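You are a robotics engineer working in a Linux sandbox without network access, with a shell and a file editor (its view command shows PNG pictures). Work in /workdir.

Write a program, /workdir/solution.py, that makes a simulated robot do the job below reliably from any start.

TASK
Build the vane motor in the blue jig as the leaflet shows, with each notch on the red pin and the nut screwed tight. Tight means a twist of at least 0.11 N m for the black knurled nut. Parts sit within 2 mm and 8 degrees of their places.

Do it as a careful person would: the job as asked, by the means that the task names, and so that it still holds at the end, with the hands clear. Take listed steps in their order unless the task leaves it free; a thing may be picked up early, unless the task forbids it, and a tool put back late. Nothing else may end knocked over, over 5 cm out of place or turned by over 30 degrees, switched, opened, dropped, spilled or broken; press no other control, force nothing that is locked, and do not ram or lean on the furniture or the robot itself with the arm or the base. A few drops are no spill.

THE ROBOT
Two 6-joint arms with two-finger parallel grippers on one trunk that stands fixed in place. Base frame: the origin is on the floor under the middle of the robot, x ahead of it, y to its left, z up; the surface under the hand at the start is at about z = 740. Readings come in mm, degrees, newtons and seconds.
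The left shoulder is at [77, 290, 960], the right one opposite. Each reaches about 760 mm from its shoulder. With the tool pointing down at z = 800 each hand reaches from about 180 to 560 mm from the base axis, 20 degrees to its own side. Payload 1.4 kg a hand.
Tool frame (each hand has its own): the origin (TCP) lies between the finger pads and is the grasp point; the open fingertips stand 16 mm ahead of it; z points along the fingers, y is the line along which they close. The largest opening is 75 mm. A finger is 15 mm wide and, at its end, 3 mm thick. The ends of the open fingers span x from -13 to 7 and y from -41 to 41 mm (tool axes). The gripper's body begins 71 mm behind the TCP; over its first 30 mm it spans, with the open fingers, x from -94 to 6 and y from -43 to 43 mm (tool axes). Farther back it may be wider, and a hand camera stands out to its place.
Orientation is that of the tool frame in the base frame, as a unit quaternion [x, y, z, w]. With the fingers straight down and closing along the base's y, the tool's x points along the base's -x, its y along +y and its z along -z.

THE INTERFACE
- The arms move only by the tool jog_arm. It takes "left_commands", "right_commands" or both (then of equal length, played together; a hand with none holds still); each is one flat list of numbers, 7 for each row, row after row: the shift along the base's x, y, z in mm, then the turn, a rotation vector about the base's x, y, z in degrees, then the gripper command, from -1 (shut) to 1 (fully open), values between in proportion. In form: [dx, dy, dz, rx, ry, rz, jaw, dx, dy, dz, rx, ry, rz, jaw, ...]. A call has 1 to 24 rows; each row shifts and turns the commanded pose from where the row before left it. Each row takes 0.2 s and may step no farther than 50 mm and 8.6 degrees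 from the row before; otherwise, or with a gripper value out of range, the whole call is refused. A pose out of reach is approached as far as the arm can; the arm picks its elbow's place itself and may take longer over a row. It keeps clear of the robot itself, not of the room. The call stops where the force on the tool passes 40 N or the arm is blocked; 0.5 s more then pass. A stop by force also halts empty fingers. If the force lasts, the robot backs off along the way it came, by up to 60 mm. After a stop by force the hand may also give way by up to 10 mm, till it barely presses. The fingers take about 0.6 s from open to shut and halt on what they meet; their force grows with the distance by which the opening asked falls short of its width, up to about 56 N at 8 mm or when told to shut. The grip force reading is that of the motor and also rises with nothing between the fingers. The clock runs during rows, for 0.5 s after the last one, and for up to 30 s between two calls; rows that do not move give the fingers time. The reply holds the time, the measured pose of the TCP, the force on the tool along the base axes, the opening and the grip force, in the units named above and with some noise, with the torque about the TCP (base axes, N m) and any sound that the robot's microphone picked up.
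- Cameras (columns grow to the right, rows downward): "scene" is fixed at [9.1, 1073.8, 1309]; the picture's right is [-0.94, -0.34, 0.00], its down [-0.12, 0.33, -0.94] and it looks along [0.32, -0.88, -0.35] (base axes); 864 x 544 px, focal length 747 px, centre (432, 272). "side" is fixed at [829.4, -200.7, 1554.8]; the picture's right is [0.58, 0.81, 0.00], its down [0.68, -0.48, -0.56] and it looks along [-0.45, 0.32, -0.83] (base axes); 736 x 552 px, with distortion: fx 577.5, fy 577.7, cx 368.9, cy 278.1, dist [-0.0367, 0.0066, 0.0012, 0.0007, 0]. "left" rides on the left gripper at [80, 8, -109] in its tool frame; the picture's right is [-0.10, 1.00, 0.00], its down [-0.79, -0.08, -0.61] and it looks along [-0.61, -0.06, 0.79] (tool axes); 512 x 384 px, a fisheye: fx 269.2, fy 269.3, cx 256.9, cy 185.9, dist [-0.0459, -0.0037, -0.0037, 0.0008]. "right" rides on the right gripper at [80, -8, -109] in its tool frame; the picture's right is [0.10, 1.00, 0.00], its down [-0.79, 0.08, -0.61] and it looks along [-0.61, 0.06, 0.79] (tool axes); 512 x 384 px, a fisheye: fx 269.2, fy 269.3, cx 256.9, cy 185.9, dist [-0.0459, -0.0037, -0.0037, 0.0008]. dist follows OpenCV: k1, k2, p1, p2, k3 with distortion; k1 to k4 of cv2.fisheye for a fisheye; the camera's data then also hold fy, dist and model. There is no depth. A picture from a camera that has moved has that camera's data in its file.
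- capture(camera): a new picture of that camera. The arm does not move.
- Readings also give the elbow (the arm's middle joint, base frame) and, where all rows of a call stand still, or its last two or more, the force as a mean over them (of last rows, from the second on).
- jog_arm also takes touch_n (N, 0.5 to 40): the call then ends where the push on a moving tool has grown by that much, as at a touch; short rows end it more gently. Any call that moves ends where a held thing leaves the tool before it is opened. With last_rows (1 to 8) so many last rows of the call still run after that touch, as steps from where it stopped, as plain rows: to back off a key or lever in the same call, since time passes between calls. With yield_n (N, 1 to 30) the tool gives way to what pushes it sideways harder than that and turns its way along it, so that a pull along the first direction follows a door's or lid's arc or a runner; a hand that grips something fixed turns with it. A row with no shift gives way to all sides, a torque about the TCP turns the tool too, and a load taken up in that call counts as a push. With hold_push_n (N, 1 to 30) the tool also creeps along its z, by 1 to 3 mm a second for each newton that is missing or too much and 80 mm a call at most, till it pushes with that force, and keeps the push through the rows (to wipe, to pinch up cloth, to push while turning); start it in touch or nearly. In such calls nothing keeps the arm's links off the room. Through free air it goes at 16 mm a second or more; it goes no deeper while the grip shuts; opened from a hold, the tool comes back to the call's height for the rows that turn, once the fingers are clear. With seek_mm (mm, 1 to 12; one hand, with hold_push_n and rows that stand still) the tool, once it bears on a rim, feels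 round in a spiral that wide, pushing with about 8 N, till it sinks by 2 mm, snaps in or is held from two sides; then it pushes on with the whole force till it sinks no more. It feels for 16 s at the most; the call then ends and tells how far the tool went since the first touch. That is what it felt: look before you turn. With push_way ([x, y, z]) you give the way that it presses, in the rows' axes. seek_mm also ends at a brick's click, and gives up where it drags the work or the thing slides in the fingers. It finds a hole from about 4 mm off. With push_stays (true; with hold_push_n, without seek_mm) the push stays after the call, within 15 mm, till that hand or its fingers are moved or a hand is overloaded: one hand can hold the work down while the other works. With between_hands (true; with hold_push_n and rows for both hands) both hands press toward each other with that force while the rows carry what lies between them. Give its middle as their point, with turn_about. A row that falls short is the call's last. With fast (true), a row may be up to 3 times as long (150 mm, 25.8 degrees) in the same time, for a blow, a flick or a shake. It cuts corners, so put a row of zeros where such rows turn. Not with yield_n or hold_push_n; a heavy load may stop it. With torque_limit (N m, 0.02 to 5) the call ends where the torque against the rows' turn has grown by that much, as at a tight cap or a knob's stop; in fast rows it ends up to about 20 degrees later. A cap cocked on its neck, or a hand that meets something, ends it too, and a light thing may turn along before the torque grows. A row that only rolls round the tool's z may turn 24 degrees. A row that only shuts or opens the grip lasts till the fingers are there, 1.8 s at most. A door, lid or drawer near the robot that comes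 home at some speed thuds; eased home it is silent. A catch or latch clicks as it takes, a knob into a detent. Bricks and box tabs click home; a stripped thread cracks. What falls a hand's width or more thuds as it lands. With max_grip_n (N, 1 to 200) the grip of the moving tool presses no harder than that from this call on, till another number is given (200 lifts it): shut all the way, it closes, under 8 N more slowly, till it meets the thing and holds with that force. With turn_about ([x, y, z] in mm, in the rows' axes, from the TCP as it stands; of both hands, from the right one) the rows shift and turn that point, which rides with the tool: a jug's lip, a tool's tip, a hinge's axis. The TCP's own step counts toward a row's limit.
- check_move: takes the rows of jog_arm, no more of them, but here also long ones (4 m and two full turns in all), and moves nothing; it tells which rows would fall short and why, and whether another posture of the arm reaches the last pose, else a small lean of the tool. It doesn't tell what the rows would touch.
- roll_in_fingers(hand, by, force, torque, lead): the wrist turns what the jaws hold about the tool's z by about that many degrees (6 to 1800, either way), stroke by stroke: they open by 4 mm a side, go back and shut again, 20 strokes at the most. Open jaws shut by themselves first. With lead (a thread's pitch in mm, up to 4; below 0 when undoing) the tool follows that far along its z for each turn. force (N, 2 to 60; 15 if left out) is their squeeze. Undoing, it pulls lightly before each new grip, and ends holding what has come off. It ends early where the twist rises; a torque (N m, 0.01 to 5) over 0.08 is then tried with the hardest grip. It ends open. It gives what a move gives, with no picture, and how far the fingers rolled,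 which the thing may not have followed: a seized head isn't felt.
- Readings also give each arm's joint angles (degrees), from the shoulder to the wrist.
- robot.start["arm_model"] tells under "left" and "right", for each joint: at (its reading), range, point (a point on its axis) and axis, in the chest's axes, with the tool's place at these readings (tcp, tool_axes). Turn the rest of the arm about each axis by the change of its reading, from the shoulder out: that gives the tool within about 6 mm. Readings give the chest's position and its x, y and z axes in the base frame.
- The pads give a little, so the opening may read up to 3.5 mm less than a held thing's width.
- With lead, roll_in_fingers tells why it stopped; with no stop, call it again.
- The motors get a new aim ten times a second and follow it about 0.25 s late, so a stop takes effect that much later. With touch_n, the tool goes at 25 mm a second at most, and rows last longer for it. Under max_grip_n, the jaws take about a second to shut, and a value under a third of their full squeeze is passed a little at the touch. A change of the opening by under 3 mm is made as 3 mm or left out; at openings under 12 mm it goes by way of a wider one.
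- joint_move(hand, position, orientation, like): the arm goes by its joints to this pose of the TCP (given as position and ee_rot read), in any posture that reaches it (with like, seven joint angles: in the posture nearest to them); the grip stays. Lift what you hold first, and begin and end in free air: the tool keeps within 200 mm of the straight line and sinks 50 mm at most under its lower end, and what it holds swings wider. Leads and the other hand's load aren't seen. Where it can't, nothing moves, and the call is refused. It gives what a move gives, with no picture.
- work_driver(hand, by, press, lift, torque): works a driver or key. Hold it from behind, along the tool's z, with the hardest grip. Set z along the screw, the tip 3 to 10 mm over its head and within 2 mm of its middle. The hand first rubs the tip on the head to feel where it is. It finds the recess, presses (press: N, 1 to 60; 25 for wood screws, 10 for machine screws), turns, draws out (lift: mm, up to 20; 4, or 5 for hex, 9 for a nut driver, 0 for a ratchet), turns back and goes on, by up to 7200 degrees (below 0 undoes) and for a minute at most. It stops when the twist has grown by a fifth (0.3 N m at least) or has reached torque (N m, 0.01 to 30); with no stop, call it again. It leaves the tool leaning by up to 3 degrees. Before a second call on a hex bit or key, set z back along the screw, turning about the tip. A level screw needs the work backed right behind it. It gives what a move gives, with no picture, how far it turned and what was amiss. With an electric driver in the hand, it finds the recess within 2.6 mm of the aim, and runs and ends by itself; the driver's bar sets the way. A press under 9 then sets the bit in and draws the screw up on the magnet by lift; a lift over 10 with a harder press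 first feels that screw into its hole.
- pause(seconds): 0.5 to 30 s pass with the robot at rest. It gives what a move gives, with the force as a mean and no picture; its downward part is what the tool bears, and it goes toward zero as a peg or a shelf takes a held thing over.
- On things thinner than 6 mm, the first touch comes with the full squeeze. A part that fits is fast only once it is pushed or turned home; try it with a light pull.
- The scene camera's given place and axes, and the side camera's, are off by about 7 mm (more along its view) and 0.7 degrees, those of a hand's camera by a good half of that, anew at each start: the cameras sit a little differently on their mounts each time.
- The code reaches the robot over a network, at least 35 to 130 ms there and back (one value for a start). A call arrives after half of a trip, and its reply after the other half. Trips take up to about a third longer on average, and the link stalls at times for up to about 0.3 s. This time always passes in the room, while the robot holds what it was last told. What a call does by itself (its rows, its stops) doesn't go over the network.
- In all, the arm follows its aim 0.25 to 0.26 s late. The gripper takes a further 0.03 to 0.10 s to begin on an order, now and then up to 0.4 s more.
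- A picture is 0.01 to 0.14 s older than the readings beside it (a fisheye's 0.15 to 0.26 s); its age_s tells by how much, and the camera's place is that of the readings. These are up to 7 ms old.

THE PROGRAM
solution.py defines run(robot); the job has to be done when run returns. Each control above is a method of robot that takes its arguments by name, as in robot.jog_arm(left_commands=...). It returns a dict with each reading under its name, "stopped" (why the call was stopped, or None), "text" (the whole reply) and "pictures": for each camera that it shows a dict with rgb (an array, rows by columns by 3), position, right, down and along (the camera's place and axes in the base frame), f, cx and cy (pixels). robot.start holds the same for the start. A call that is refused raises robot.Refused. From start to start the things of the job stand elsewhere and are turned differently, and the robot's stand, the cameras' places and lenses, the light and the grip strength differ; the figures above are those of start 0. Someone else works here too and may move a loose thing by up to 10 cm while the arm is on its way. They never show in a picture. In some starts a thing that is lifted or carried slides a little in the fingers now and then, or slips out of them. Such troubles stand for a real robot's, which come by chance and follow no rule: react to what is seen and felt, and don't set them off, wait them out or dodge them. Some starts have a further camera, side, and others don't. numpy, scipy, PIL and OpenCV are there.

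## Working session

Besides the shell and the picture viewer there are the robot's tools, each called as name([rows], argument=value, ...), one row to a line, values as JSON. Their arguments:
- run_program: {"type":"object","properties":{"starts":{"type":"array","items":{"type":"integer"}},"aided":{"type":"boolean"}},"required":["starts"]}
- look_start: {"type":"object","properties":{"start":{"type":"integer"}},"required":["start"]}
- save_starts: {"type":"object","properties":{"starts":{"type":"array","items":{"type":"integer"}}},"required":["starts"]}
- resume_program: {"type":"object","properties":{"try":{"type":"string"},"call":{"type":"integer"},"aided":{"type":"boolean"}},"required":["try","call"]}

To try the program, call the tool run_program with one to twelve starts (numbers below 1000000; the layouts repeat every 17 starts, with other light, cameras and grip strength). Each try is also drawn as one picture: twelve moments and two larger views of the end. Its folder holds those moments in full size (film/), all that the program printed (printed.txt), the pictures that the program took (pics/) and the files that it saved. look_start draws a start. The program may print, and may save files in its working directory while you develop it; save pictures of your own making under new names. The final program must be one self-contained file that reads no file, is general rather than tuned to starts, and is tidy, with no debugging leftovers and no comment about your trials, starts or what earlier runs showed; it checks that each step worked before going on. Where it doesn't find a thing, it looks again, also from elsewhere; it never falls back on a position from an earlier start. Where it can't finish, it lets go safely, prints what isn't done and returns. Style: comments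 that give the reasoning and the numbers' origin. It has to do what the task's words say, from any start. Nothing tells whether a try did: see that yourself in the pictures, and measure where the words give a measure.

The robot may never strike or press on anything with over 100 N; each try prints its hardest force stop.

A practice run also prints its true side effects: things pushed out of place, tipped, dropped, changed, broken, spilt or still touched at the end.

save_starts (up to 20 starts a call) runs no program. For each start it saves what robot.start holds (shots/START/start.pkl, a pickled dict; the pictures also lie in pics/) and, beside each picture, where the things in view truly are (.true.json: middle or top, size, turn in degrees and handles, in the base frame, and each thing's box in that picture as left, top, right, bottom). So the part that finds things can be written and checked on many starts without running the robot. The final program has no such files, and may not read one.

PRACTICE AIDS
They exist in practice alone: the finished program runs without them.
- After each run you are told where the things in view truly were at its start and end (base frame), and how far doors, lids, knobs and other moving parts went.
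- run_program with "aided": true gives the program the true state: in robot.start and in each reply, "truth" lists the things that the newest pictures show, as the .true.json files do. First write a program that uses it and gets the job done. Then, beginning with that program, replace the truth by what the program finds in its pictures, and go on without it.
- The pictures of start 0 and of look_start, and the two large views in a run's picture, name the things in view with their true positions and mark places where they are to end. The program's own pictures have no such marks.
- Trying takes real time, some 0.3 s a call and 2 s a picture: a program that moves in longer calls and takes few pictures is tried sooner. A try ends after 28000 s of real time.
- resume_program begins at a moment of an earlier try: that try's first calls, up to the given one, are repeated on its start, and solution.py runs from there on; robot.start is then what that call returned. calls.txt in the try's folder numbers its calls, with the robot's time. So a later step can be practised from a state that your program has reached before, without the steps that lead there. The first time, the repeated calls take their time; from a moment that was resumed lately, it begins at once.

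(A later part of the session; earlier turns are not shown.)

```bash
cd /workdir && cat src/c_arm.py
```

```text
# ---------------------------------------------------------------- the arms

JOINTS = [0, 1, 3, 4, 5, 6]  # of the seven that the robot lists, one is fixed
SHOULDER, WRIST = 1, [3, 4, 5]
# How far friction lets each joint trail its aim, measured by small steps; each arm refines it.
TRAIL = np.radians([0.25, 0.75, 0.6, 0.45, 0.5, 0.35])
# A pulse of one row moves a wrist joint once it passes the trail, then by 1 / 2.3 of the rest.
PULSE_GAIN = 2.3
STIFFNESS = np.array([80, 80, 80, 40, 10, 10]) * 1000.0  # N mm per radian, from the force readings
SAFE = TABLE + 100  # the tallest thing, the finished motor, stands 88 mm high
# The robot lets no corner of the open fingers, the gripper or the camera come
# nearer than x = 163 under z = 850, where its own beam is (found with check_move).
BEAM_X, BEAM_Z = 163 + 4, 850 + 4
HAND = np.array([[x, side * y, z, 1] for side in (1, -1) for x, y, z in (
    (7, 44, 16), (-6, 44, 16), (7, 56, -35), (-60, 56, -35), (10, 65, -50), (-98, 65, -50),
    (104, 18, -118), (95, 18, -97))]).T
# An arm's unknown errors, in this order, and how large each tends to be.
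OFFSET, SAG, BASE, EYE = slice(0, 6), slice(6, 12), slice(12, 15), slice(15, 21)
ERROR_SIZES = np.r_[np.radians([2.5] * 6), np.radians([0.01, 0.3, 0.3, 0.6, 0.6, 0.01]) / 100,
                    [8, 5, 5], spread(4, 0.4)]


class Kinematics:
    """Where one arm's tool is for given joint readings, as the motors have it and in truth."""

    def __init__(self, start, hand):
        self.hand, self.side = hand, 1 if hand == 'left' else -1
        model, camera = start['arm_model'][hand], start['pictures'][hand]
        chest = pose(start['chest position'], squared(start['chest axes']))
        self.zero = np.radians(model['at'])[JOINTS]
        self.limits = np.radians(model['range'])[JOINTS].T
        self.pivots = carry(chest, model['point'])[JOINTS]
        axes = np.array(model['axis'])[JOINTS] @ chest[:3, :3].T
        self.axes = axes / np.linalg.norm(axes, axis=1)[:, None]
        self.home = chest @ pose(model['tcp'], squared(model['tool_axes']))
        self.mount = inverse(self.home) @ pose(
            camera['position'], squared([camera['right'], camera['down'], camera['along']]))
        self.errors = np.zeros(len(ERROR_SIZES))

    def chain(self, joints):
        """The tool's pose by the model, and its twist for a unit turn of each joint."""
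        turns, pivots = rotation(self.axes * (joints - self.zero)[..., None]), self.pivots[..., None]
        links = pose((pivots - turns @ pivots)[..., 0], turns)
        frames = np.stack(list(itertools.accumulate(np.moveaxis(links, -3, 0), np.matmul)), -3)
        tool = frames[..., -1, :, :] @ self.home
        axes = frames[..., :3, :3] @ self.axes[..., None]
        arms = (frames[..., :3, :3] @ pivots)[..., 0] + frames[..., :3, 3] - tool[..., None, :3, 3]
        return tool, np.concatenate([skew(arms) @ axes, axes], -2)[..., 0].swapaxes(-1, -2)

    def solve(self, frame, joints):
        """Joint angles for a pose, starting from the given ones, and whether they reach it."""
        weight = np.array([1, 1, 1, 200, 200, 200])
        for _ in range(16):
            tool, slopes = self.chain(joints)
            error, slopes = (gap(tool, frame) * weight)[..., None], slopes.swapaxes(-1, -2) * weight
            size = np.linalg.norm(error, axis=-2, keepdims=True)
            if size.max() < 0.02:
                break
            normal = slopes @ slopes.swapaxes(-1, -2) + np.eye(6) * np.minimum(100, 5 * size)
            step = np.linalg.solve(normal, slopes @ error)[..., 0]
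            step *= 0.6 / np.maximum(0.6, np.abs(step).max(-1, keepdims=True))
            joints = np.clip(joints + step, *self.limits)
        return joints, size[..., 0, 0] < 0.02

    def levers(self, joints):
        """The lever of the hand's weight about each joint; the weight sits 100 mm behind the TCP."""
        tool, slopes = self.chain(joints)
        return -(slopes[..., :3, :] + 100 * skew(tool[..., :3, 2]) @ slopes[..., 3:, :])[..., 2, :]

    def true_joints(self, joints):
        joints = joints + self.errors[OFFSET]
        return joints + self.errors[SAG] * self.levers(joints)

    def truly(self, joints):
        return pose(self.errors[BASE]) @ self.chain(self.true_joints(joints))[0]

    def eye(self):
        """The camera in the tool frame."""
        return moved(self.mount, self.errors[EYE])

    def joints_for(self, frames):
        """The readings at which the tool is truly at these poses, and the degrees left to any limit.

        Those are -inf where a pose is out of reach. The elbow counts as at its limit when it is
        bent by 12 degrees: a straighter arm cannot be steered along its length.
        """
        way = frames[..., :2, 3] - self.pivots[0, :2]
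        azimuth = np.degrees(np.arctan2(way[..., 1], way[..., 0]))
        roll = wrapped(heading(frames) - azimuth)
        guess = np.stack(np.broadcast_arrays(-self.side * azimuth, 40, 75, 60, 90, self.side * roll), -1)
        joints, reached = self.solve(pose(-self.errors[BASE]) @ frames, np.radians(guess))
        joints = joints - self.errors[SAG] * self.levers(joints) - self.errors[OFFSET]
        low = np.maximum(self.limits[0], np.radians([-180, -180, 12, -180, 0, -180]))
        room = np.degrees(np.minimum(joints - low, self.limits[1] - joints).min(-1))
        hand = self.chain(joints)[0] @ HAND
        clear = ((hand[..., 0, :] > BEAM_X) | (hand[..., 2, :] > BEAM_Z)).all(-1)
        return joints, np.where(reached & clear, room, -np.inf)

    def reaching(self, frame):
        """The readings for a pose; if it is too far the wrist leans in, if too near the hand moves out."""
        joints, room = self.joints_for(frame)
        if room > 1:
            return joints
        way = np.r_[frame[:2, 3] - self.pivots[0, :2], 0]
        axis = np.cross(way, UP) / np.linalg.norm(way)
        changes = [change for size in np.r_[0.5:6:0.5, 6:45:3] for change in (
            np.r_[0, 0, 0, np.radians(size) * axis], [2 * size, 0, 0, 0, 0, 0],
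            np.r_[0, 0, 0, np.radians(size) * UP], np.r_[0, 0, 0, np.radians(-size) * UP])]
        joints, room = self.joints_for(moved(frame, np.array(changes)))
        if room.max() <= 1:
            raise Trouble(f'the {self.hand} arm cannot reach {frame[:3, 3].round()}')
        return joints[np.argmax(room > 1)]

    def straight(self, start, goal):
        """Joint waypoints, 20 mm apart, of the straight way between two poses."""
        twist = gap(start, goal)
        count = int(np.linalg.norm(twist[:3]) / 20) + 1
        return [self.reaching(moved(start, twist * (k + 1) / count)) for k in range(count)]


class Arm(Kinematics):
    """Moves one arm. Every move is laid out in joint angles, because friction acts joint by joint."""

    def __init__(self, robot, hand):
        super().__init__(robot.start, hand)
        self.robot, self.rows = robot, []
        self.aim, self.jaw, self.load = self.zero.copy(), 1.0, 0.0
        self.bias, self.trail = np.zeros(6), TRAIL.copy()  # bias: against unmodelled weight
        self.breakaway = TRAIL[WRIST]
        self.note(robot.start)

    def note(self, reply):
        """Keeps the readings of a reply: the angles, good to 0.06 degrees, refined by the pose."""
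        self.reply = reply
        listed = np.radians(reply[self.hand + '_joint angles'])[JOINTS]
        read = pose(reply[self.hand + '_position'], Rotation.from_quat(reply[self.hand + '_ee_rot']).as_matrix())
        tool, slopes = self.chain(listed)
        weight = np.radians(0.06) / spread(0.15, 0.06)
        error, slopes = gap(tool, read) * weight, slopes * weight[:, None]
        self.joints = listed + np.linalg.solve(slopes.T @ slopes + np.eye(6), slopes.T @ error)
        self.opening = reply[self.hand + '_grip_width']

    def tool(self):
        return self.truly(self.joints)

    def slopes_at(self, point):
        """The twist of a point of the tool for a unit turn of each joint."""
        tool, slopes = self.chain(self.true_joints(self.joints))
        return lever(tool[:3, :3] @ point) @ slopes

    def resting(self, joints):
        """The aims that hold the joints there, midway in their friction, with the load in the hand."""
        return joints + self.bias + self.load * self.chain(joints)[1][..., 2, :] / STIFFNESS

    def queue(self, aims):
        """Adds rows that take the command through these joint aims; a step over the limits is split."""
        for aim in np.clip(aims, *self.limits):
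            whole = gap(self.chain(self.aim)[0], self.chain(aim)[0])
            count = int(max(np.linalg.norm(whole[:3]) / 48, np.degrees(np.linalg.norm(whole[3:])) / 8.3)) + 1
            frames = self.chain(np.linspace(self.aim, aim, count + 1))[0]
            self.rows += [[*step[:3], *np.degrees(step[3:]), self.jaw]
                          for step in gap(frames[:-1], frames[1:]).round(9)]
            self.aim = aim

    def play(self, **options):
        """Sends the queued rows."""
        rows, self.rows = self.rows, []
        for first in range(0, len(rows), 24):
            commands = {self.hand + '_commands': np.ravel(rows[first:first + 24]).tolist()}
            try:
                self.note(self.robot.jog_arm(**commands, **options))
            except self.robot.Refused as refusal:
                self.regain()
                raise Trouble(f'the {self.hand} arm refused a move: {refusal}')
            if self.reply['stopped'] or 'out of reach' in self.reply['text']:
                why = self.reply['stopped'] or 'out of reach'
                if 'torque_limit' in options:  # the caller expects the stop, and regains after letting go
                    self.aim = self.joints.copy()
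                    return
                print('!! STOP call', LOG.base + len(LOG.log), [line for line in self.reply['text'].split('\n') if not line.startswith(('left_', 'right_', 'chest'))])  # DEBUG
                self.regain()
                raise (Lost if 'left the tool' in why else Trouble)(f'the {self.hand} arm fell short: {why}')

    def regain(self):
        """After a stop the robot's command is unknown; a joint move to the present pose sets it anew."""
        self.aim = self.joints.copy()
        try:
            self.note(self.robot.joint_move(
                hand=self.hand, position=self.reply[self.hand + '_position'],
                orientation=self.reply[self.hand + '_ee_rot'], like=self.reply[self.hand + '_joint angles']))
        except self.robot.Refused as refusal:
            print('Going on from the measured pose:', refusal)

    def glide(self, path, speed):
        """Queues a ride through joint aims at up to speed (mm/s; 4 mm count as a degree of the tool).

        It always ends at 30 mm/s, so that the joints always trail alike when they stop.
        """
        path = np.array([self.aim, *path])
        twists = (self.chain((path[1:] + path[:-1]) / 2)[1] @ np.diff(path, axis=0)[..., None])[..., 0]
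        lengths = np.maximum(np.linalg.norm(twists[:, :3], axis=1), 4 * np.degrees(np.linalg.norm(twists[:, 3:], axis=1)))
        marks = np.r_[0, np.cumsum(lengths + 1e-3)]
        for count in itertools.count(1):
            row = np.arange(count)
            pace = np.minimum(np.minimum(12 + 10 * row, 6 + 7 * row[::-1]), 0.2 * speed)
            if pace.sum() >= marks[-1]:
                break
        at = np.cumsum(pace) / pace.sum() * marks[-1]
        self.queue(np.stack([np.interp(at, marks, column) for column in path.T], 1))

    def follow(self, path, speed=160, free=True, **options):
        """Goes through joint waypoints, each aim leading by what its joint trails.

        free: nothing is touched, so a joint that was running at the end shows by its miss
        how far off its lead is.
        """
        path = np.array([self.joints, *path])
        steps = np.diff(path, axis=0)
        lead = self.trail * np.tanh(3 * steps / self.trail)
        self.queue([self.resting(path[0]) + lead[0]])
        self.glide(self.resting(path[1:]) + lead, speed)
        self.queue([self.aim] * 2)
        self.play(**options)
        miss = np.clip(path[-1] - self.joints, -0.01, 0.01) * (free & (np.abs(steps[-1]) > 1.2 * self.trail))
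        self.bias += 0.2 * miss
        self.trail = np.clip(self.trail + 0.2 * miss * np.sign(steps[-1]), 0.5 * TRAIL, 2 * TRAIL)
        LOG.notes.append(('follow', len(LOG.log), steps[-1], path[-1] - self.joints, self.bias.copy(), self.trail.copy(), free, self.load))  # DEBUG

    def line(self, goal, speed=80, free=True):
        """Moves the tool straight to a pose."""
        self.follow(self.straight(self.tool(), goal), speed, free)

    def drop_in(self, goal):
        """Comes down onto a pose anew from 10 mm above: a short, direct move would end in a jump."""
        self.follow([self.reaching(raised(goal, 10)), self.reaching(goal)], 60)

    def touch_down(self, goal):
        """Goes down to a pose and beyond, and tells whether something stopped the tool.

        A free move ends at most 4 mm high. The last aim, 14 mm beyond, presses with 6 N.
        """
        for depth in (8, 14):
            self.line(raised(goal, -depth), 30, False)
            if self.tool()[2, 3] > goal[2, 3] - depth + 4.5:
                return True
        return False

    def travel(self, goal, hang=0.0):
        """Goes up to the safe height, across by the joints and down. hang: of a load, under the tips."""
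        level = SAFE + 18 + hang
        start = self.tool()
        if apart(start, goal) < 20 and np.linalg.norm(gap(start, goal)[3:]) < 0.15:
            return self.line(goal, 120)
        over = raised(goal, max(0, level - goal[2, 3]))
        path = self.straight(start, raised(start, max(0, level - start[2, 3])))
        for joints in np.linspace(path[-1], self.reaching(over), 9)[1:]:
            between = self.truly(joints)
            path.append(self.reaching(raised(between, max(0, level - between[2, 3]))))
        self.follow(path + self.straight(over, goal) * int(over[2, 3] > goal[2, 3]))

    def peck(self, goal, point, depth, lift):
        """Brings a point of the tool down onto its goal, aiming depth (mm) beyond it.

        Friction makes a slow push end in a jump of millimetres, but a short pulse moves a
        wrist joint by tenths. So the wrist aims the point (after a lift, if it rests on something)
        and then the shoulder alone comes down. Each millimetre of depth presses with 0.4 N.
        """
        slopes, used = self.slopes_at(point), [SHOULDER, *WRIST]
        error = gap(self.tool() @ pose(point), goal @ pose(point))
        step, start = np.zeros(6), self.joints
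        step[used] = np.linalg.solve(slopes[[0, 1, 2, 5]][:, used], error[[0, 1, 2, 5]])
        taps = np.clip(step[WRIST], -0.025, 0.025)
        down = np.eye(6)[SHOULDER] * -np.sign(slopes[2, SHOULDER])
        high = self.resting(start) - lift * down * (self.trail + np.radians(0.8))
        self.queue([high] * (2 if lift else 1))
        high[WRIST] += taps
        pulse = high.copy()
        pulse[WRIST] += self.breakaway * np.tanh(taps / 0.0007) + (PULSE_GAIN - 1) * taps
        low = high.copy()
        low[SHOULDER] = (self.resting(start) + step + down * (self.trail + depth / abs(slopes[2, SHOULDER])))[SHOULDER]
        self.queue([pulse, high, (high + low) / 2, low, low, low])
        self.play()
        # What a tap fell short by shows how much of the pulse went into breaking away.
        short = (taps - (self.joints - start)[WRIST]) * np.sign(taps) * (np.abs(taps) > 0.001)
        self.breakaway = np.clip(self.breakaway + np.clip(0.7 * short, -0.003, 0.003), 0.002, 0.03)
        LOG.notes.append(('peck', len(LOG.log), step, self.joints - start, self.breakaway.copy()))  # DEBUG

    def set_jaw(self, opening):
        """Sets the opening for the next rows; the 75 mm span the command's range in proportion."""
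        self.jaw = opening / 37.5 - 1

    def grip(self, opening):
        """Queues taking the strain off the joints, so that nothing jumps, and then moving the fingers."""
        self.queue([self.resting(self.joints)])
        self.set_jaw(opening)
        self.queue([self.aim] * 2)

    def look(self):
        return Picture(self, self.robot.capture(camera=self.hand)['pictures'][self.hand])
```

```bash
cd /workdir && cat src/d_bench.py src/e_plan.py
```

```text
# ---------------------------------------------------------------- finding things, and calibrating on the jig

CELL = 1.5  # of the maps of the bench
GRID = np.stack(np.meshgrid(np.arange(100, 760, CELL), np.arange(-440, 440, CELL), [0.0],
                            indexing='ij'), -1)[:, :, 0]
ON_BENCH = spread([6, 6, 2.5], [0.6, 0.6, 6])  # doubt about a thing that stands on the bench


def ring(inner, outer, length=0, yaw=0):
    """A kernel that averages over a ring, or with a length over a band round a line."""
    line = np.arange(-int((outer + length / 2) / CELL), int((outer + length / 2) / CELL) + 1) * CELL
    place = (line[:, None] + 1j * line) * np.exp(-1j * np.radians(yaw))
    distance = np.hypot(np.maximum(np.abs(place.real) - length / 2, 0), place.imag)
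    kernel = (distance >= inner) & (distance <= outer)
    return np.float32(kernel / kernel.sum()), np.angle(place)


class Map:
    """A picture laid onto the level plane at some height over the bench.

    Colours are logarithms relative to the green bench's, so light and colour cast drop out.
    """

    def __init__(self, picture, height):
        pixels = picture.project(GRID + UP * (TABLE + height))
        self.rgb = sample(picture.rgb, pixels)
        # What lies far off or at a slant is too coarse to count much.
        far = np.linalg.norm(GRID + UP * TABLE - picture.camera[:3, 3], axis=2)
        self.weight = sample(picture.free, pixels) * np.float32(np.minimum(300 / far, 1) ** 4)
        colour = np.log(self.rgb + 8)
        near = self.weight > 0.5 * self.weight.max()
        if near.any():
            green = 2 * colour[..., 1] - colour[..., 0] - colour[..., 2]
            colour -= np.median(colour[near & (green >= np.percentile(green[near], 75))], axis=0)
        self.light = colour.mean(2)
        self.warm = colour[..., 0] - colour[..., 2]
        self.bare = np.float32((self.light < 0.45) & (np.abs(self.warm) < 0.2))
        self.edges = edge_field(self.rgb, 0.8)

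    def mean(self, layer, *band):
        kernel = ring(*band)[0]
        seen = self.weight > 0
        return (cv2.filter2D(layer * seen, -1, kernel)
                / np.maximum(cv2.filter2D(np.float32(seen), -1, kernel), 0.6))

    def circle(self, radius):
        """Near 1 at the middle of a circular edge of this radius."""
        kernel, angle = ring(radius - CELL / 2, radius + CELL / 2)
        edges = self.edges * (self.weight > 0)[..., None]
        return -(cv2.filter2D(edges[..., 0], -1, np.float32(kernel * np.cos(2 * angle)))
                 - cv2.filter2D(edges[..., 1], -1, np.float32(kernel * np.sin(2 * angle))))


# For each shape: the height of its top face, and how much each place of a map looks like it.
# The rotor's slots are edges that run across a circle of 14 mm, and so count below zero.
LOOKS = {
    JIG: (15, lambda m: ramp(m.mean(m.warm, 50, 75) - m.mean(m.warm, 0, 40), 0.1, 1.5)),
    HOLDER: (15, lambda m: np.max([m.mean(m.light, 0, 20, 145, yaw) - m.mean(np.abs(m.light), 34, 44, 145, yaw)
                                   for yaw in range(0, 180, 12)], axis=0) * 1.5),
    LOWER_PLATE: (10, lambda m: m.circle(29) * ramp(m.mean(m.warm, 17, 26), 0.1, 0.4)),
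    BEARING: (8, lambda m: m.circle(14) * ramp(m.mean(m.warm, 8.5, 11.5) - m.mean(m.warm, 17, 22), 0, 0.2)
              * ramp(m.mean(m.warm, 17, 25), 0.6, 0.3)),
    CYLINDER: (24, lambda m: (m.circle(29) + cv2.dilate(m.circle(22.4), np.ones((3, 3)))) / 2
               * ramp(m.mean(np.abs(m.warm), 17, 27), 0.5, 0.2)),
    ROTOR: (49.5, lambda m: (m.circle(19.7) - m.circle(14)) * ramp(np.abs(m.mean(m.warm, 8, 18)), 0.6, 0.3)),
    NUT: (16, lambda m: m.circle(13.4) * ramp(m.mean(m.light, 0, 12), 0.1, -0.4)),
}
LOOKS[UPPER_PLATE] = LOOKS[LOWER_PLATE]


def candidates(shape, pictures, count, taken=()):
    """The places that look most like the shape in all the pictures together."""
    height, likeness = LOOKS[shape]
    score = weight = 0
    for picture in pictures:
        view = Map(picture, height)
        like = likeness(view)
        if shape.radius < 30:  # the leaflet's drawings of parts have no bench round them
            like = like * ramp(view.mean(view.bare, 32, 48), 0.15, 0.4)
        # The widening lets pictures agree that are a few millimetres at odds.
        score = score + cv2.dilate(np.float32(like), np.ones((3, 3))) * view.weight
        weight = weight + view.weight
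    score = cv2.GaussianBlur(score / (weight + 0.3), (0, 0), 1.2)
    for thing in taken:
        if thing.frame[2, 3] < TABLE + 7:
            score[thing.shape.covers(carry(inverse(thing.frame), GRID))] = 0
    places = []
    while len(places) < count and score.max() > 0.1:
        place = GRID.reshape(-1, 3)[score.argmax()]
        places.append((score.max(), upright(*place[:2], TABLE)))
        score[np.linalg.norm(GRID - place, axis=2) < min(1.6 * shape.radius, 70)] = 0
    return places


class Calibration:
    """Works out both arms' errors, and the jig's place, from pictures of the jig and the fingers."""

    def __init__(self, arms):
        self.arms, self.jig, self.sightings = arms, None, []

    def add(self, picture, fit, of_jig):
        seen = inverse(picture.camera) @ fit.frame
        # Neighbouring samples err alike, hence 1.5 pixels where each is good to a fifth.
        noise = 1.5 ** 2 * np.linalg.inv(fit.information + np.diag(1 / spread(50, 20) ** 2))
        self.sightings.append((picture.arm, picture.joints, seen, noise, of_jig))
        for _ in range(2 if len(self.sightings) > 12 else 4):
            self.improve()
        picture.locate()

    def improve(self):
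        """One Gauss-Newton step for the errors of both arms and the jig's x, y and yaw."""
        size = len(ERROR_SIZES)
        prior = 1 / np.r_[ERROR_SIZES, ERROR_SIZES, 100, 100, 1] ** 2
        normal = np.diag(prior)
        pull = -prior * np.r_[self.arms[0].errors, self.arms[1].errors, 0, 0, 0]
        for arm, joints, seen, noise, of_jig in self.sightings:
            tool = arm.truly(joints)
            camera = tool @ arm.eye()
            thing = camera @ seen
            slopes = np.zeros((6, len(prior)))
            own = slopes[:, size * self.arms.index(arm):]
            own[:, EYE] = lever(thing[:3, 3] - camera[:3, 3]) @ np.kron(np.eye(2), tool[:3, :3])
            if of_jig:
                turns = lever(thing[:3, 3] - tool[:3, 3]) @ arm.chain(arm.true_joints(joints))[1]
                own[:, OFFSET], own[:, SAG], own[:3, BASE] = turns, turns * arm.levers(joints), np.eye(3)
                slopes[[0, 1, 5], [-3, -2, -1]] = -1
                noise = noise + np.radians(0.15) ** 2 * turns @ turns.T  # the joints' play
            error = gap(thing, self.jig if of_jig else tool)
            weight = np.linalg.inv(noise + np.diag(spread(0.25, 0.1) ** 2))
            normal += slopes.T @ weight @ slopes
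            pull += slopes.T @ weight @ error
        step = np.linalg.solve(normal, pull)
        for arm, change in zip(self.arms, (step[:size], step[size:-3])):
            arm.errors = arm.errors + change
        if self.jig is not None:
            self.jig = moved(self.jig, np.r_[step[-3:-1], 0, 0, 0, step[-1]])

    def views_of_jig(self, arm):
        return sum(seer is arm and of_jig for seer, *_, of_jig in self.sightings)

    def see_fingers(self, picture):
        """The open fingers' outline tells where the camera sits on the hand."""
        picture.locate()
        guesses = [picture.tool @ pose((x, y, 0)) for x in (-3, 0, 3) for y in (-3, 0, 3)]
        fit = best_fit(picture.fingers, guesses, picture, spread(4, 0.5), reach=6)
        if fit.support > 0.6:
            self.add(picture, fit, False)
        return fit

    def see_jig(self, picture, guesses):
        """Fits the jig where the arm's errors are still large; it must show its red pin."""
        picture.locate()
        fit = best_fit(JIG, guesses, picture, spread(15, 3), reach=6)
        pin = picture.colours(carry(fit.frame, [[*RED_PIN, z] for z in range(30, 62, 4)]))
        red = (pin[:, 0] > 1.15 * pin[:, 1]).mean()
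        if fit.count < 200 or fit.support < 0.5 or red < 0.3:
            return None
        if self.jig is None:
            self.jig = upright(*fit.frame[:2, 3], TABLE, yaw_of(fit.frame))
        self.add(picture, fit, True)
        return fit

    def seek_jig(self, picture):
        """Looks for the jig anywhere in one picture, or near its place once that is known."""
        picture.locate()
        if self.jig is not None:
            known = self.views_of_jig(picture.arm) > 0
            if picture.shows(carry(self.jig, JIG.points)).mean() < 0.5:
                return None
            return self.see_jig(picture, search(JIG, self.jig, [picture], 14 if known else 50, 2.5,
                                                (0,) if known else (-5, 0, 5))[:2])
        for _, place in candidates(JIG, [picture], 2):
            found = search(JIG, place, [picture], 15, 2.5, range(0, 180, 5))[:2]
            fit = self.see_jig(picture, [f @ upright(0, 0, 0, yaw) for f in found for yaw in (0, 180)])
            if fit:
                return fit
        return None


# ---------------------------------------------------------------- planning the grips

class Part:
    """How a shape is held.

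    width: across the fingers. tips: how far the fingertips stay over its foot. top: where the
    gripped wall ends. period: the turn after which it is the same again (0 if it is round).
    weight: in N, from its size and its metal.
    """

    def __init__(self, width, tips, top, period, weight):
        self.width, self.tips, self.top, self.period, self.weight = width, tips, top, period, weight
        self.wide, self.ajar = min(75, width + 14), width + 8  # the openings to take it and to let go
        self.small = 20 < width < 30  # too small for its size in a picture to tell its distance


PARTS = {BEARING: Part(28, 3.5, 8, 0, 0.3), LOWER_PLATE: Part(58, 3, 10, 360, 2), UPPER_PLATE: Part(58, 3, 10, 360, 2),
         CYLINDER: Part(58, 12, 24, 360, 2), ROTOR: Part(39.4, 35, 49.5, 90, 2.2), VANE: Part(4, 17, 23, 180, 0),
         NUT: Part(26.8, 7, 16, 0, 0.4)}
LEANS = (-8, 0, 8, 16, 24, 30, 36)  # beyond these the camera comes down among the parts
YAW_STEP = 6


class Seat:
    """Where a thing is to go, with some heights over that place.

    clear: its foot passes over all that is near. gate: it meets the first close fit.
    loose: it may be let go. aim: the hand makes for this; 4 mm too deep press it down with 2 N.
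    play: how far it can be off at the gate, along its x and y.
    """

    def __init__(self, frame, clear=0.0, gate=0.0, loose=1.5, aim=-4.0, play=(0.6, 0.6)):
        self.frame, self.clear, self.gate, self.loose, self.aim, self.play = frame, clear, gate, loose, aim, play

    def at(self, frame):
        return Seat(frame, self.clear, self.gate, self.loose, self.aim, self.play)


class Way:
    """One move of a thing: one of its grips, and the seat, turned the way that the thing arrives."""

    def __init__(self, cost, thing, grips, grip, seat):
        self.cost, self.thing, self.grips, self.grip, self.seat = cost, thing, grips, grip, seat
        self.arm, self.hold = grips.kinds[grip[0]][0], grips.holds[grip]  # hold: the tool in the thing's frame


class Grips:
    """All the ways to hold one shape: a row for each arm and lean, a column for each yaw."""

    def __init__(self, arms, shape):
        self.shape, self.part = shape, PARTS[shape]
        self.step = 180 if shape is VANE else YAW_STEP
        # A round thing touches each finger along one upright line. A leaning finger reaches
        # lowest with its front corner, so that line is brought nearer to it. A flat vane can
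        # be held by either corner, which keeps the fingers away from the rotor's shaft.
        self.kinds = [(arm, lean, across) for arm in arms for lean in LEANS
                      for across in ((3, -3, 6, -5) if shape is VANE else (1 + lean / 12,))]
        self.holds = np.array([[self.hold(yaw, lean, across) for yaw in range(0, 360, self.step)]
                               for _, lean, across in self.kinds])

    def hold(self, yaw, lean, across):
        """across: where the thing's axis crosses the fingertips' edge, along the tool's x."""
        axes = tool_axes(yaw, lean)
        x, y, z = axes @ [across, 0, 16]
        return pose([-x, -y, self.part.tips - (z if self.shape is VANE else (TIPS @ axes[2]).min())], axes)

    def costs(self, frame, rises, opening, obstacles):
        """How awkward each grip is with the thing there and at these heights over it; inf if it can't be."""
        foot = raised(frame, rises[0])
        far = np.linalg.norm(obstacles[:, :2] - foot[:2, 3], axis=1)
        above = obstacles[:, 2] - foot[2, 3] - self.part.tips + 6 * (self.shape is VANE)
        # Near the tips the fingers are slim; the hand spreads out only higher up.
        near = np.r_[obstacles[(above > 0) & (far < np.minimum(opening / 2 + 35 + 3 * above, 200))], [[0, 0, 0]]]
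        table = []
        for (arm, lean, across), holds in zip(self.kinds, self.holds):
            joints, room = arm.joints_for(np.array([raised(frame, rise) @ holds for rise in rises]))
            cost = (ramp(np.degrees(joints[..., 2]), 50, 15) + ramp(room, 10, 3)).max(0) + abs(lean - 1) / 20
            cost += 0.4 * (abs(across) > 4)
            cost[room.min(0) < 3] = np.inf
            for k in np.flatnonzero(np.isfinite(cost)):
                points = carry(inverse(foot @ holds[k]), near)
                clear = min(Fingers(width).clearance(points) for width in (opening, self.part.width))
                cost[k] += 3 * ramp(clear, 6, 1.5) if clear > 1.5 else np.inf
            table.append(cost)
        return np.array(table)

    def taking(self, frame, obstacles, balked=()):
        """The costs of taking the thing; the fingers should not come down where they have failed before."""
        local = carry(inverse(frame), obstacles)
        covered = (self.shape.covers(local, -1) & (local[:, 2] > self.shape.high[2] + 3)).any()
        low = frame[2, 3] < TABLE + 10
        lowest = -self.part.tips * (low and self.part.small)  # the fingers feel for the bench beside it
        again = sum(np.abs(wrapped(heading(frame @ self.holds) - yaw, 180)) < 30 for yaw in balked)
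        return self.costs(frame, (lowest, 20), self.part.wide, obstacles) + 10 * covered * low + 4 * again

    def putting(self, seat, obstacles):
        return self.costs(seat.frame, (max(1.5, seat.aim), seat.clear + 6), self.part.ajar, obstacles)

    def longest_turn(self, frame, rises, opening, obstacles):
        """The grip from which the hand can turn farthest clockwise round the thing, and how far."""
        easy = self.costs(frame, rises, opening, obstacles) < 2.5
        easy &= np.array([lean >= 0 for _, lean, _ in self.kinds])[:, None]
        runs = np.array([[np.argmin(np.roll(row[::-1], k + 1)) for k in range(len(row))] for row in easy])
        return np.unravel_index(runs.argmax(), runs.shape), (runs.max() - 1) * self.step

    def turns(self):
        """The shifts of the columns that leave the thing as it is."""
        return range(0, 360 // self.step, max(1, self.part.period // self.step))

    def best_way(self, thing, seat, taking, putting, turns):
        """The cheapest way by two tables of costs, with the seat turned by one of the given shifts."""
        total = np.array([taking + np.roll(putting, -turn, 1) for turn in turns])
        turn, kind, yaw = np.unravel_index(total.argmin(), total.shape)
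        return Way(total.min(), thing, self, (kind, yaw), seat.at(seat.frame @ upright(0, 0, 0, turns[turn] * self.step)))

    def by_way_of(self, thing, stop, taking, stopping, putting):
        """The first leg of the cheapest way that sets the thing down at a stop and takes it anew."""
        putting = np.min([np.roll(putting, -turn, 1) for turn in self.turns()], axis=0)
        ways = []
        for turn in range(360 // self.step):
            ways.append(self.best_way(thing, stop, taking, stopping, [turn]))
            ways[-1].cost += (np.roll(stopping, -turn, 1) + putting).min()
        return min(ways, key=lambda way: way.cost)
```

```bash
cd /workdir && cat src/f_survey.py
```

```text
# ---------------------------------------------------------------- what lies where

# Poses from which the left hand sees its half of the bench: x, y, z, yaw and lean.
# They keep clear of a leaflet that stands as near as 500 mm. The right hand's are mirrored.
OVERVIEWS = ((250, 180, 950, 0, 0), (370, 160, 940, -10, 5), (450, 140, 930, -15, 15), (400, 60, 930, -35, 15))
FURTHER_VIEWS = ((300, 280, 900, 40, 0), (400, 250, 900, 30, 15), (380, -20, 900, -50, 30), (300, 40, 900, -60, 0))
PARKED = (250, 330, 950, 0, 0)
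LOOSE = (HOLDER, LOWER_PLATE, UPPER_PLATE, BEARING, BEARING, CYLINDER, ROTOR, NUT)


def own_pose(arm, x, y, z, yaw, lean):
    return pose((x, y * arm.side, z), tool_axes(yaw * arm.side, lean))


def best_views(thing, pictures, count):
    """The pictures that show most of a thing from nearest by."""
    def merit(picture):
        shown = picture.shows(carry(thing.frame, thing.shape.points)).mean()
        return shown ** 2 / np.linalg.norm(picture.camera[:3, 3] - thing.frame[:3, 3]) ** 2
    return sorted(pictures, key=merit)[::-1][:count]


def locate(shape, guess, picture, span, yaws=(0,), blockers=()):
    """Fits a thing that stands on the bench within span of the guess, turned by about one of the yaws."""
    step = max(1.2, np.linalg.norm(picture.camera[:3, 3] - guess[:3, 3]) / 130)
    # A notch is too small to be sought before the rim is found; the cylinder's bore is off-centre, though.
    guesses = search(shape, guess, [picture], span, step, yaws[::15] if shape in NOTCHED else yaws)
    fit = best_fit(shape, guesses[:3], picture, ON_BENCH, blockers=blockers)
    if shape.name == 'holder':  # its long edges hold a fit even where the ends have caught wrongly
        fit = best_fit(shape, [fit.frame @ pose((x, 0, 0)) for x in (0, -3.5, 3.5)], picture, ON_BENCH, blockers=blockers)
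    if shape in NOTCHED and len(yaws) > 1:
        fits = [Fit(shape, guess, [picture], ON_BENCH, blockers=blockers)
                for guess in search(shape, fit.frame, [picture], 2, 1, yaws, 400)[:5]]
        fit = max(fits, key=lambda fit: fit.support + 0.2 * fit.support_of(NOTCH))
    return fit


def all_yaws(shape):
    if shape is HOLDER:
        return range(0, 360, 5)
    return range(0, PARTS[shape].period or 1, 3 if PARTS[shape].period == 360 else 10)


class Bench:
    """Keeps the jig, the parts in it, and the loose things."""

    def __init__(self, arms):
        self.arms, self.calibration = arms, Calibration(arms)
        self.loose, self.built = [], []
        self.holder = None
        self.corners = None  # of the stretch of bench that things have been seen on
        self.edge = None     # the y at which the brown table begins

    def stack(self, jig):
        """The parts built in so far, for a pose of the jig."""
        return [Thing(part.shape, jig @ part.frame) for part in self.built]

    def things(self, but=None):
        jig = self.calibration.jig
        return [Thing(JIG, jig), *self.stack(jig), *(t for t in self.loose if t is not but)]

    def obstacles(self, but=None):
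        """Points on all things, on the brown table, and on a wall that leans as the leaflet does."""
        (near, _, _), (far, _, _) = self.corners
        wall = [[far + 15 + 0.73 * height, y, TABLE + height] for height in range(0, 260, 10) for y in range(-300, 300, 15)]
        table = [[x, self.edge + y * y, TABLE + 20] for x in np.arange(near - 60, far + 60, 5) for y in range(12)]
        return np.concatenate([carry(t.frame, t.shape.seen_from(np.array([300, 0, 3000.0]))[0])
                               for t in self.things(but)] + [wall, table])

    def park(self, arm):
        if apart(arm.tool(), own_pose(arm, *PARKED)) > 40:
            arm.travel(own_pose(arm, *PARKED))

    def call(self, arm):
        """Makes room for one arm to work."""
        self.park(self.arms[arm is self.arms[0]])

    def tour(self, arm, views):
        """Takes a picture from each of these poses."""
        self.call(arm)
        arm.set_jaw(75)
        pictures = []
        for view in views:
            arm.travel(view)
            pictures.append(arm.look())
        return pictures

    def calibrate(self, arm, views):
        """Takes pictures of the bench, and then of the jig from many sides; returns them all."""
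        pictures = self.tour(arm, [own_pose(arm, *view) for view in views])
        for picture in pictures:
            self.calibration.see_fingers(picture)
        for picture in pictures[::-1]:
            self.calibration.seek_jig(picture)
        if self.calibration.jig is not None:
            for view in self.views_of(arm, raised(self.calibration.jig, 20), 4):
                pictures += self.tour(arm, [view])
                self.calibration.seek_jig(pictures[-1])
        return pictures

    def views_of(self, arm, target, count):
        """Poses at a safe height that show the target beside the fingertips, from far-apart sides."""
        views = []
        for yaw in range(-135, 136, 15):
            for lean in (0, 15, 30):
                axes = tool_axes(yaw, lean)
                eye, sight = axes @ arm.mount[:3, 3], axes @ [-0.37, 0, 0.93]
                distance = (SAFE + 30 + eye[2] - target[2, 3]) / -sight[2]
                view = pose(target[:3, 3] - distance * sight - eye, axes)
                if arm.joints_for(view)[1] > 6:
                    views.append((yaw, lean, view))
        chosen = views[:1]
        while len(chosen) < min(count, len(views)):
            chosen.append(max(views, key=lambda v: min(np.hypot(v[0] - c[0], 2 * (v[1] - c[1])) for c in chosen)))
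        return [view for *_, view in sorted(chosen, key=lambda v: v[0])]

    def spot(self, shape, pictures, but=None):
        """The thing of this shape that the pictures show best and that is not known yet."""
        best, others = (0.2, None), [thing for thing in self.things(but) if thing.slot is None]
        for score, place in candidates(shape, pictures, 3, others):
            fits = [locate(shape, place, picture, 20 if shape is HOLDER else 6, all_yaws(shape), others)
                    for picture in best_views(Thing(shape, place), pictures, 2)]
            # From afar a bearing's rings blur into one another, but no other thing has their colours.
            supports = [fit.support for fit in fits]
            merit = score + (max(score, *supports) if shape is BEARING else np.mean(supports)) - 0.5
            if shape is LOWER_PLATE or shape is UPPER_PLATE:
                merit += (1 if shape is UPPER_PLATE else -1) * (self.pocket(fits[0].frame, pictures) - 0.5)
            print('   ', shape.name, place[:2, 3], round(score, 2), [(round(f.support, 2), round(yaw_of(f.frame))) for f in fits], round(merit, 2))  # DEBUG
            if merit > best[0]:
                fit = max(fits, key=lambda f: f.support)
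                best = merit, fit.frame if fit.support > 0.6 else place
        return best[1]

    @staticmethod
    def pocket(frame, pictures):
        """How well the rim of a bearing pocket shows on a plate."""
        return np.mean([Fit(UPPER_PLATE, frame, [picture], ON_BENCH).support_of(POCKET)
                        for picture in best_views(Thing(UPPER_PLATE, frame), pictures, 3)])

    def survey(self):
        """Calibrates both arms and finds every loose thing, if need be with a second round of pictures."""
        if self.holder: return  # DEBUG
        pictures = []
        for views in (OVERVIEWS, FURTHER_VIEWS):
            pictures += [picture for arm in self.arms for picture in self.calibrate(arm, views)]
            missing = self.take_stock(pictures)
            if missing is None:
                return
        raise Trouble(f'the {missing.name} is not in sight')

    def take_stock(self, pictures):
        """Notes where everything lies; returns the first shape that is not found."""
        print('  jig views', [self.calibration.views_of_jig(arm) for arm in self.arms])  # DEBUG
        if min(self.calibration.views_of_jig(arm) for arm in self.arms) < 3:
            return JIG
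        for picture in pictures:
            picture.locate()
        self.loose = []
        for shape in LOOSE:
            frame = self.spot(shape, pictures)
            if frame is None:
                return shape
            self.loose.append(Thing(shape, upright(*frame[:2, 3], TABLE, yaw_of(frame))))
        self.corners = np.tile(self.calibration.jig[:3, 3], (2, 1))
        self.widen(self.things())
        self.edge = self.brown_table(pictures)
        self.holder = self.loose[0]
        self.loose += [Thing(VANE, None, slot) for slot in VANE_SLOTS]
        self.update(self.holder, self.holder.frame)
        return None

    def widen(self, things):
        points = np.concatenate([self.corners, *(carry(thing.frame, thing.shape.points) for thing in things)])
        self.corners = np.array([points.min(0), points.max(0)])

    def brown_table(self, pictures):
        """A table 20 mm higher adjoins the bench on the left. Unless seen, it counts as touching the parts."""
        depth = (GRID[:, 0, 0] > self.corners[0, 0]) & (GRID[:, 0, 0] < self.corners[1, 0])
        brown = seen = 0
        for view in (Map(picture, 0) for picture in pictures):
            brown = brown + ((view.warm > 0.2) * view.weight)[depth].sum(0)
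            seen = seen + view.weight[depth].sum(0)
        line = GRID[0, :, 1]
        return min(line[(brown > 0.7 * seen) & (line > self.corners[1, 1] - 20)], default=self.corners[1, 1])

    def update(self, thing, frame):
        """Stands a thing upright at a fitted pose, by the least turn that its symmetry allows."""
        period = 360 if thing is self.holder else PARTS[thing.shape].period
        turn = wrapped(yaw_of(frame) - yaw_of(thing.frame), period) if period else 0
        thing.frame = upright(*frame[:3, 3], yaw_of(thing.frame) + turn)
        for vane in self.loose:
            if vane.slot is not None:
                vane.frame = self.holder.frame @ upright(vane.slot, 0, 4, 90)

    def check(self, thing, picture, span, turned=False):
        """Fits a thing again near its known place, and tells whether it is there."""
        if thing is self.holder or thing.slot is not None:
            # The holder's long edges fix a vane far better than its own short ones do.
            vanes = [vane for vane in self.loose if vane.slot is not None]
            shape = Shape('holder', *HOLDER.prisms, *(Prism((4, 10), 4, 27, (vane.slot, 0)) for vane in vanes))
            others = [other for other in self.things(self.holder) if other not in vanes]
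            thing, fit = self.holder, locate(shape, self.holder.frame, picture, span,
                                             (-6, -3, 0, 3, 6) if turned else (0,), others)
        else:
            fit = locate(thing.shape, thing.frame, picture, span,
                         all_yaws(thing.shape) if turned else (0,), self.things(thing))
        print('   check', thing.shape.name, fit.count, round(fit.support, 2), report(gap(thing.frame, fit.frame)), 'z', round(fit.frame[2, 3], 1))  # DEBUG
        there = fit.support > 0.55 and fit.count > 20
        if turned and thing.shape in NOTCHED:
            there &= fit.support > 0.65 and fit.support_of(NOTCH) > 0.2
        if there:
            self.update(thing, fit.frame)
        return there

    def check_round(self, thing, picture):
        """Like check, from higher up; the neighbours are fitted too, so that the fingers can avoid them."""
        for other in self.loose:
            near = apart(other.frame, thing.frame) < 70 + other.shape.radius
            if near and other is not thing and other.slot is None and (other is not self.holder or thing.slot is None):
                self.check(other, picture, 14)
        return self.check(thing, picture, 16, True)

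    def seek(self, thing):
        """Looks for a thing that has been moved: first round its last place, then all over the bench."""
        thing = thing if thing.slot is None else self.holder
        arms = sorted(self.arms, key=lambda arm: -arm.side * thing.frame[1, 3])
        pictures = []
        for views, arm in itertools.product((None, OVERVIEWS, FURTHER_VIEWS), arms):
            pictures += self.tour(arm, [own_pose(arm, *v) for v in views] if views else self.views_of(arm, thing.frame, 3))
            frame = self.spot(thing.shape, pictures, thing) if pictures else None
            if frame is not None:
                self.update(thing, upright(*frame[:2, 3], TABLE, yaw_of(frame)))
                return self.widen([thing])
        raise Trouble(f'the {thing.shape.name} is not in sight')

    def stops(self, thing):
        """Free places on the bench, well apart, where a thing can be set down for a while."""
        places = GRID[::8, ::8].reshape(-1, 3)
        places = places[((places > self.corners[0] + 25) & (places < self.corners[1] - 25))[:, :2].all(1)]
        places = places[places[:, 1] < self.edge - thing.shape.radius - 20]
        for other in self.things(thing):
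            places = places[~other.shape.covers(carry(inverse(other.frame), places), thing.shape.radius + 20)]
        # Both arms reach best about 350 mm ahead of the robot, midway between them.
        chosen = []
        for place in sorted(places, key=lambda place: np.hypot(place[0] - 350, place[1] / 2)):
            if len(chosen) < 8 and all(np.linalg.norm(place - other) > 60 for other in chosen):
                chosen.append(place)
        return [upright(*place[:2], TABLE, yaw) for place in chosen
                for yaw in ((0, 45, 90, 135) if thing.shape is VANE else (0,))]
```

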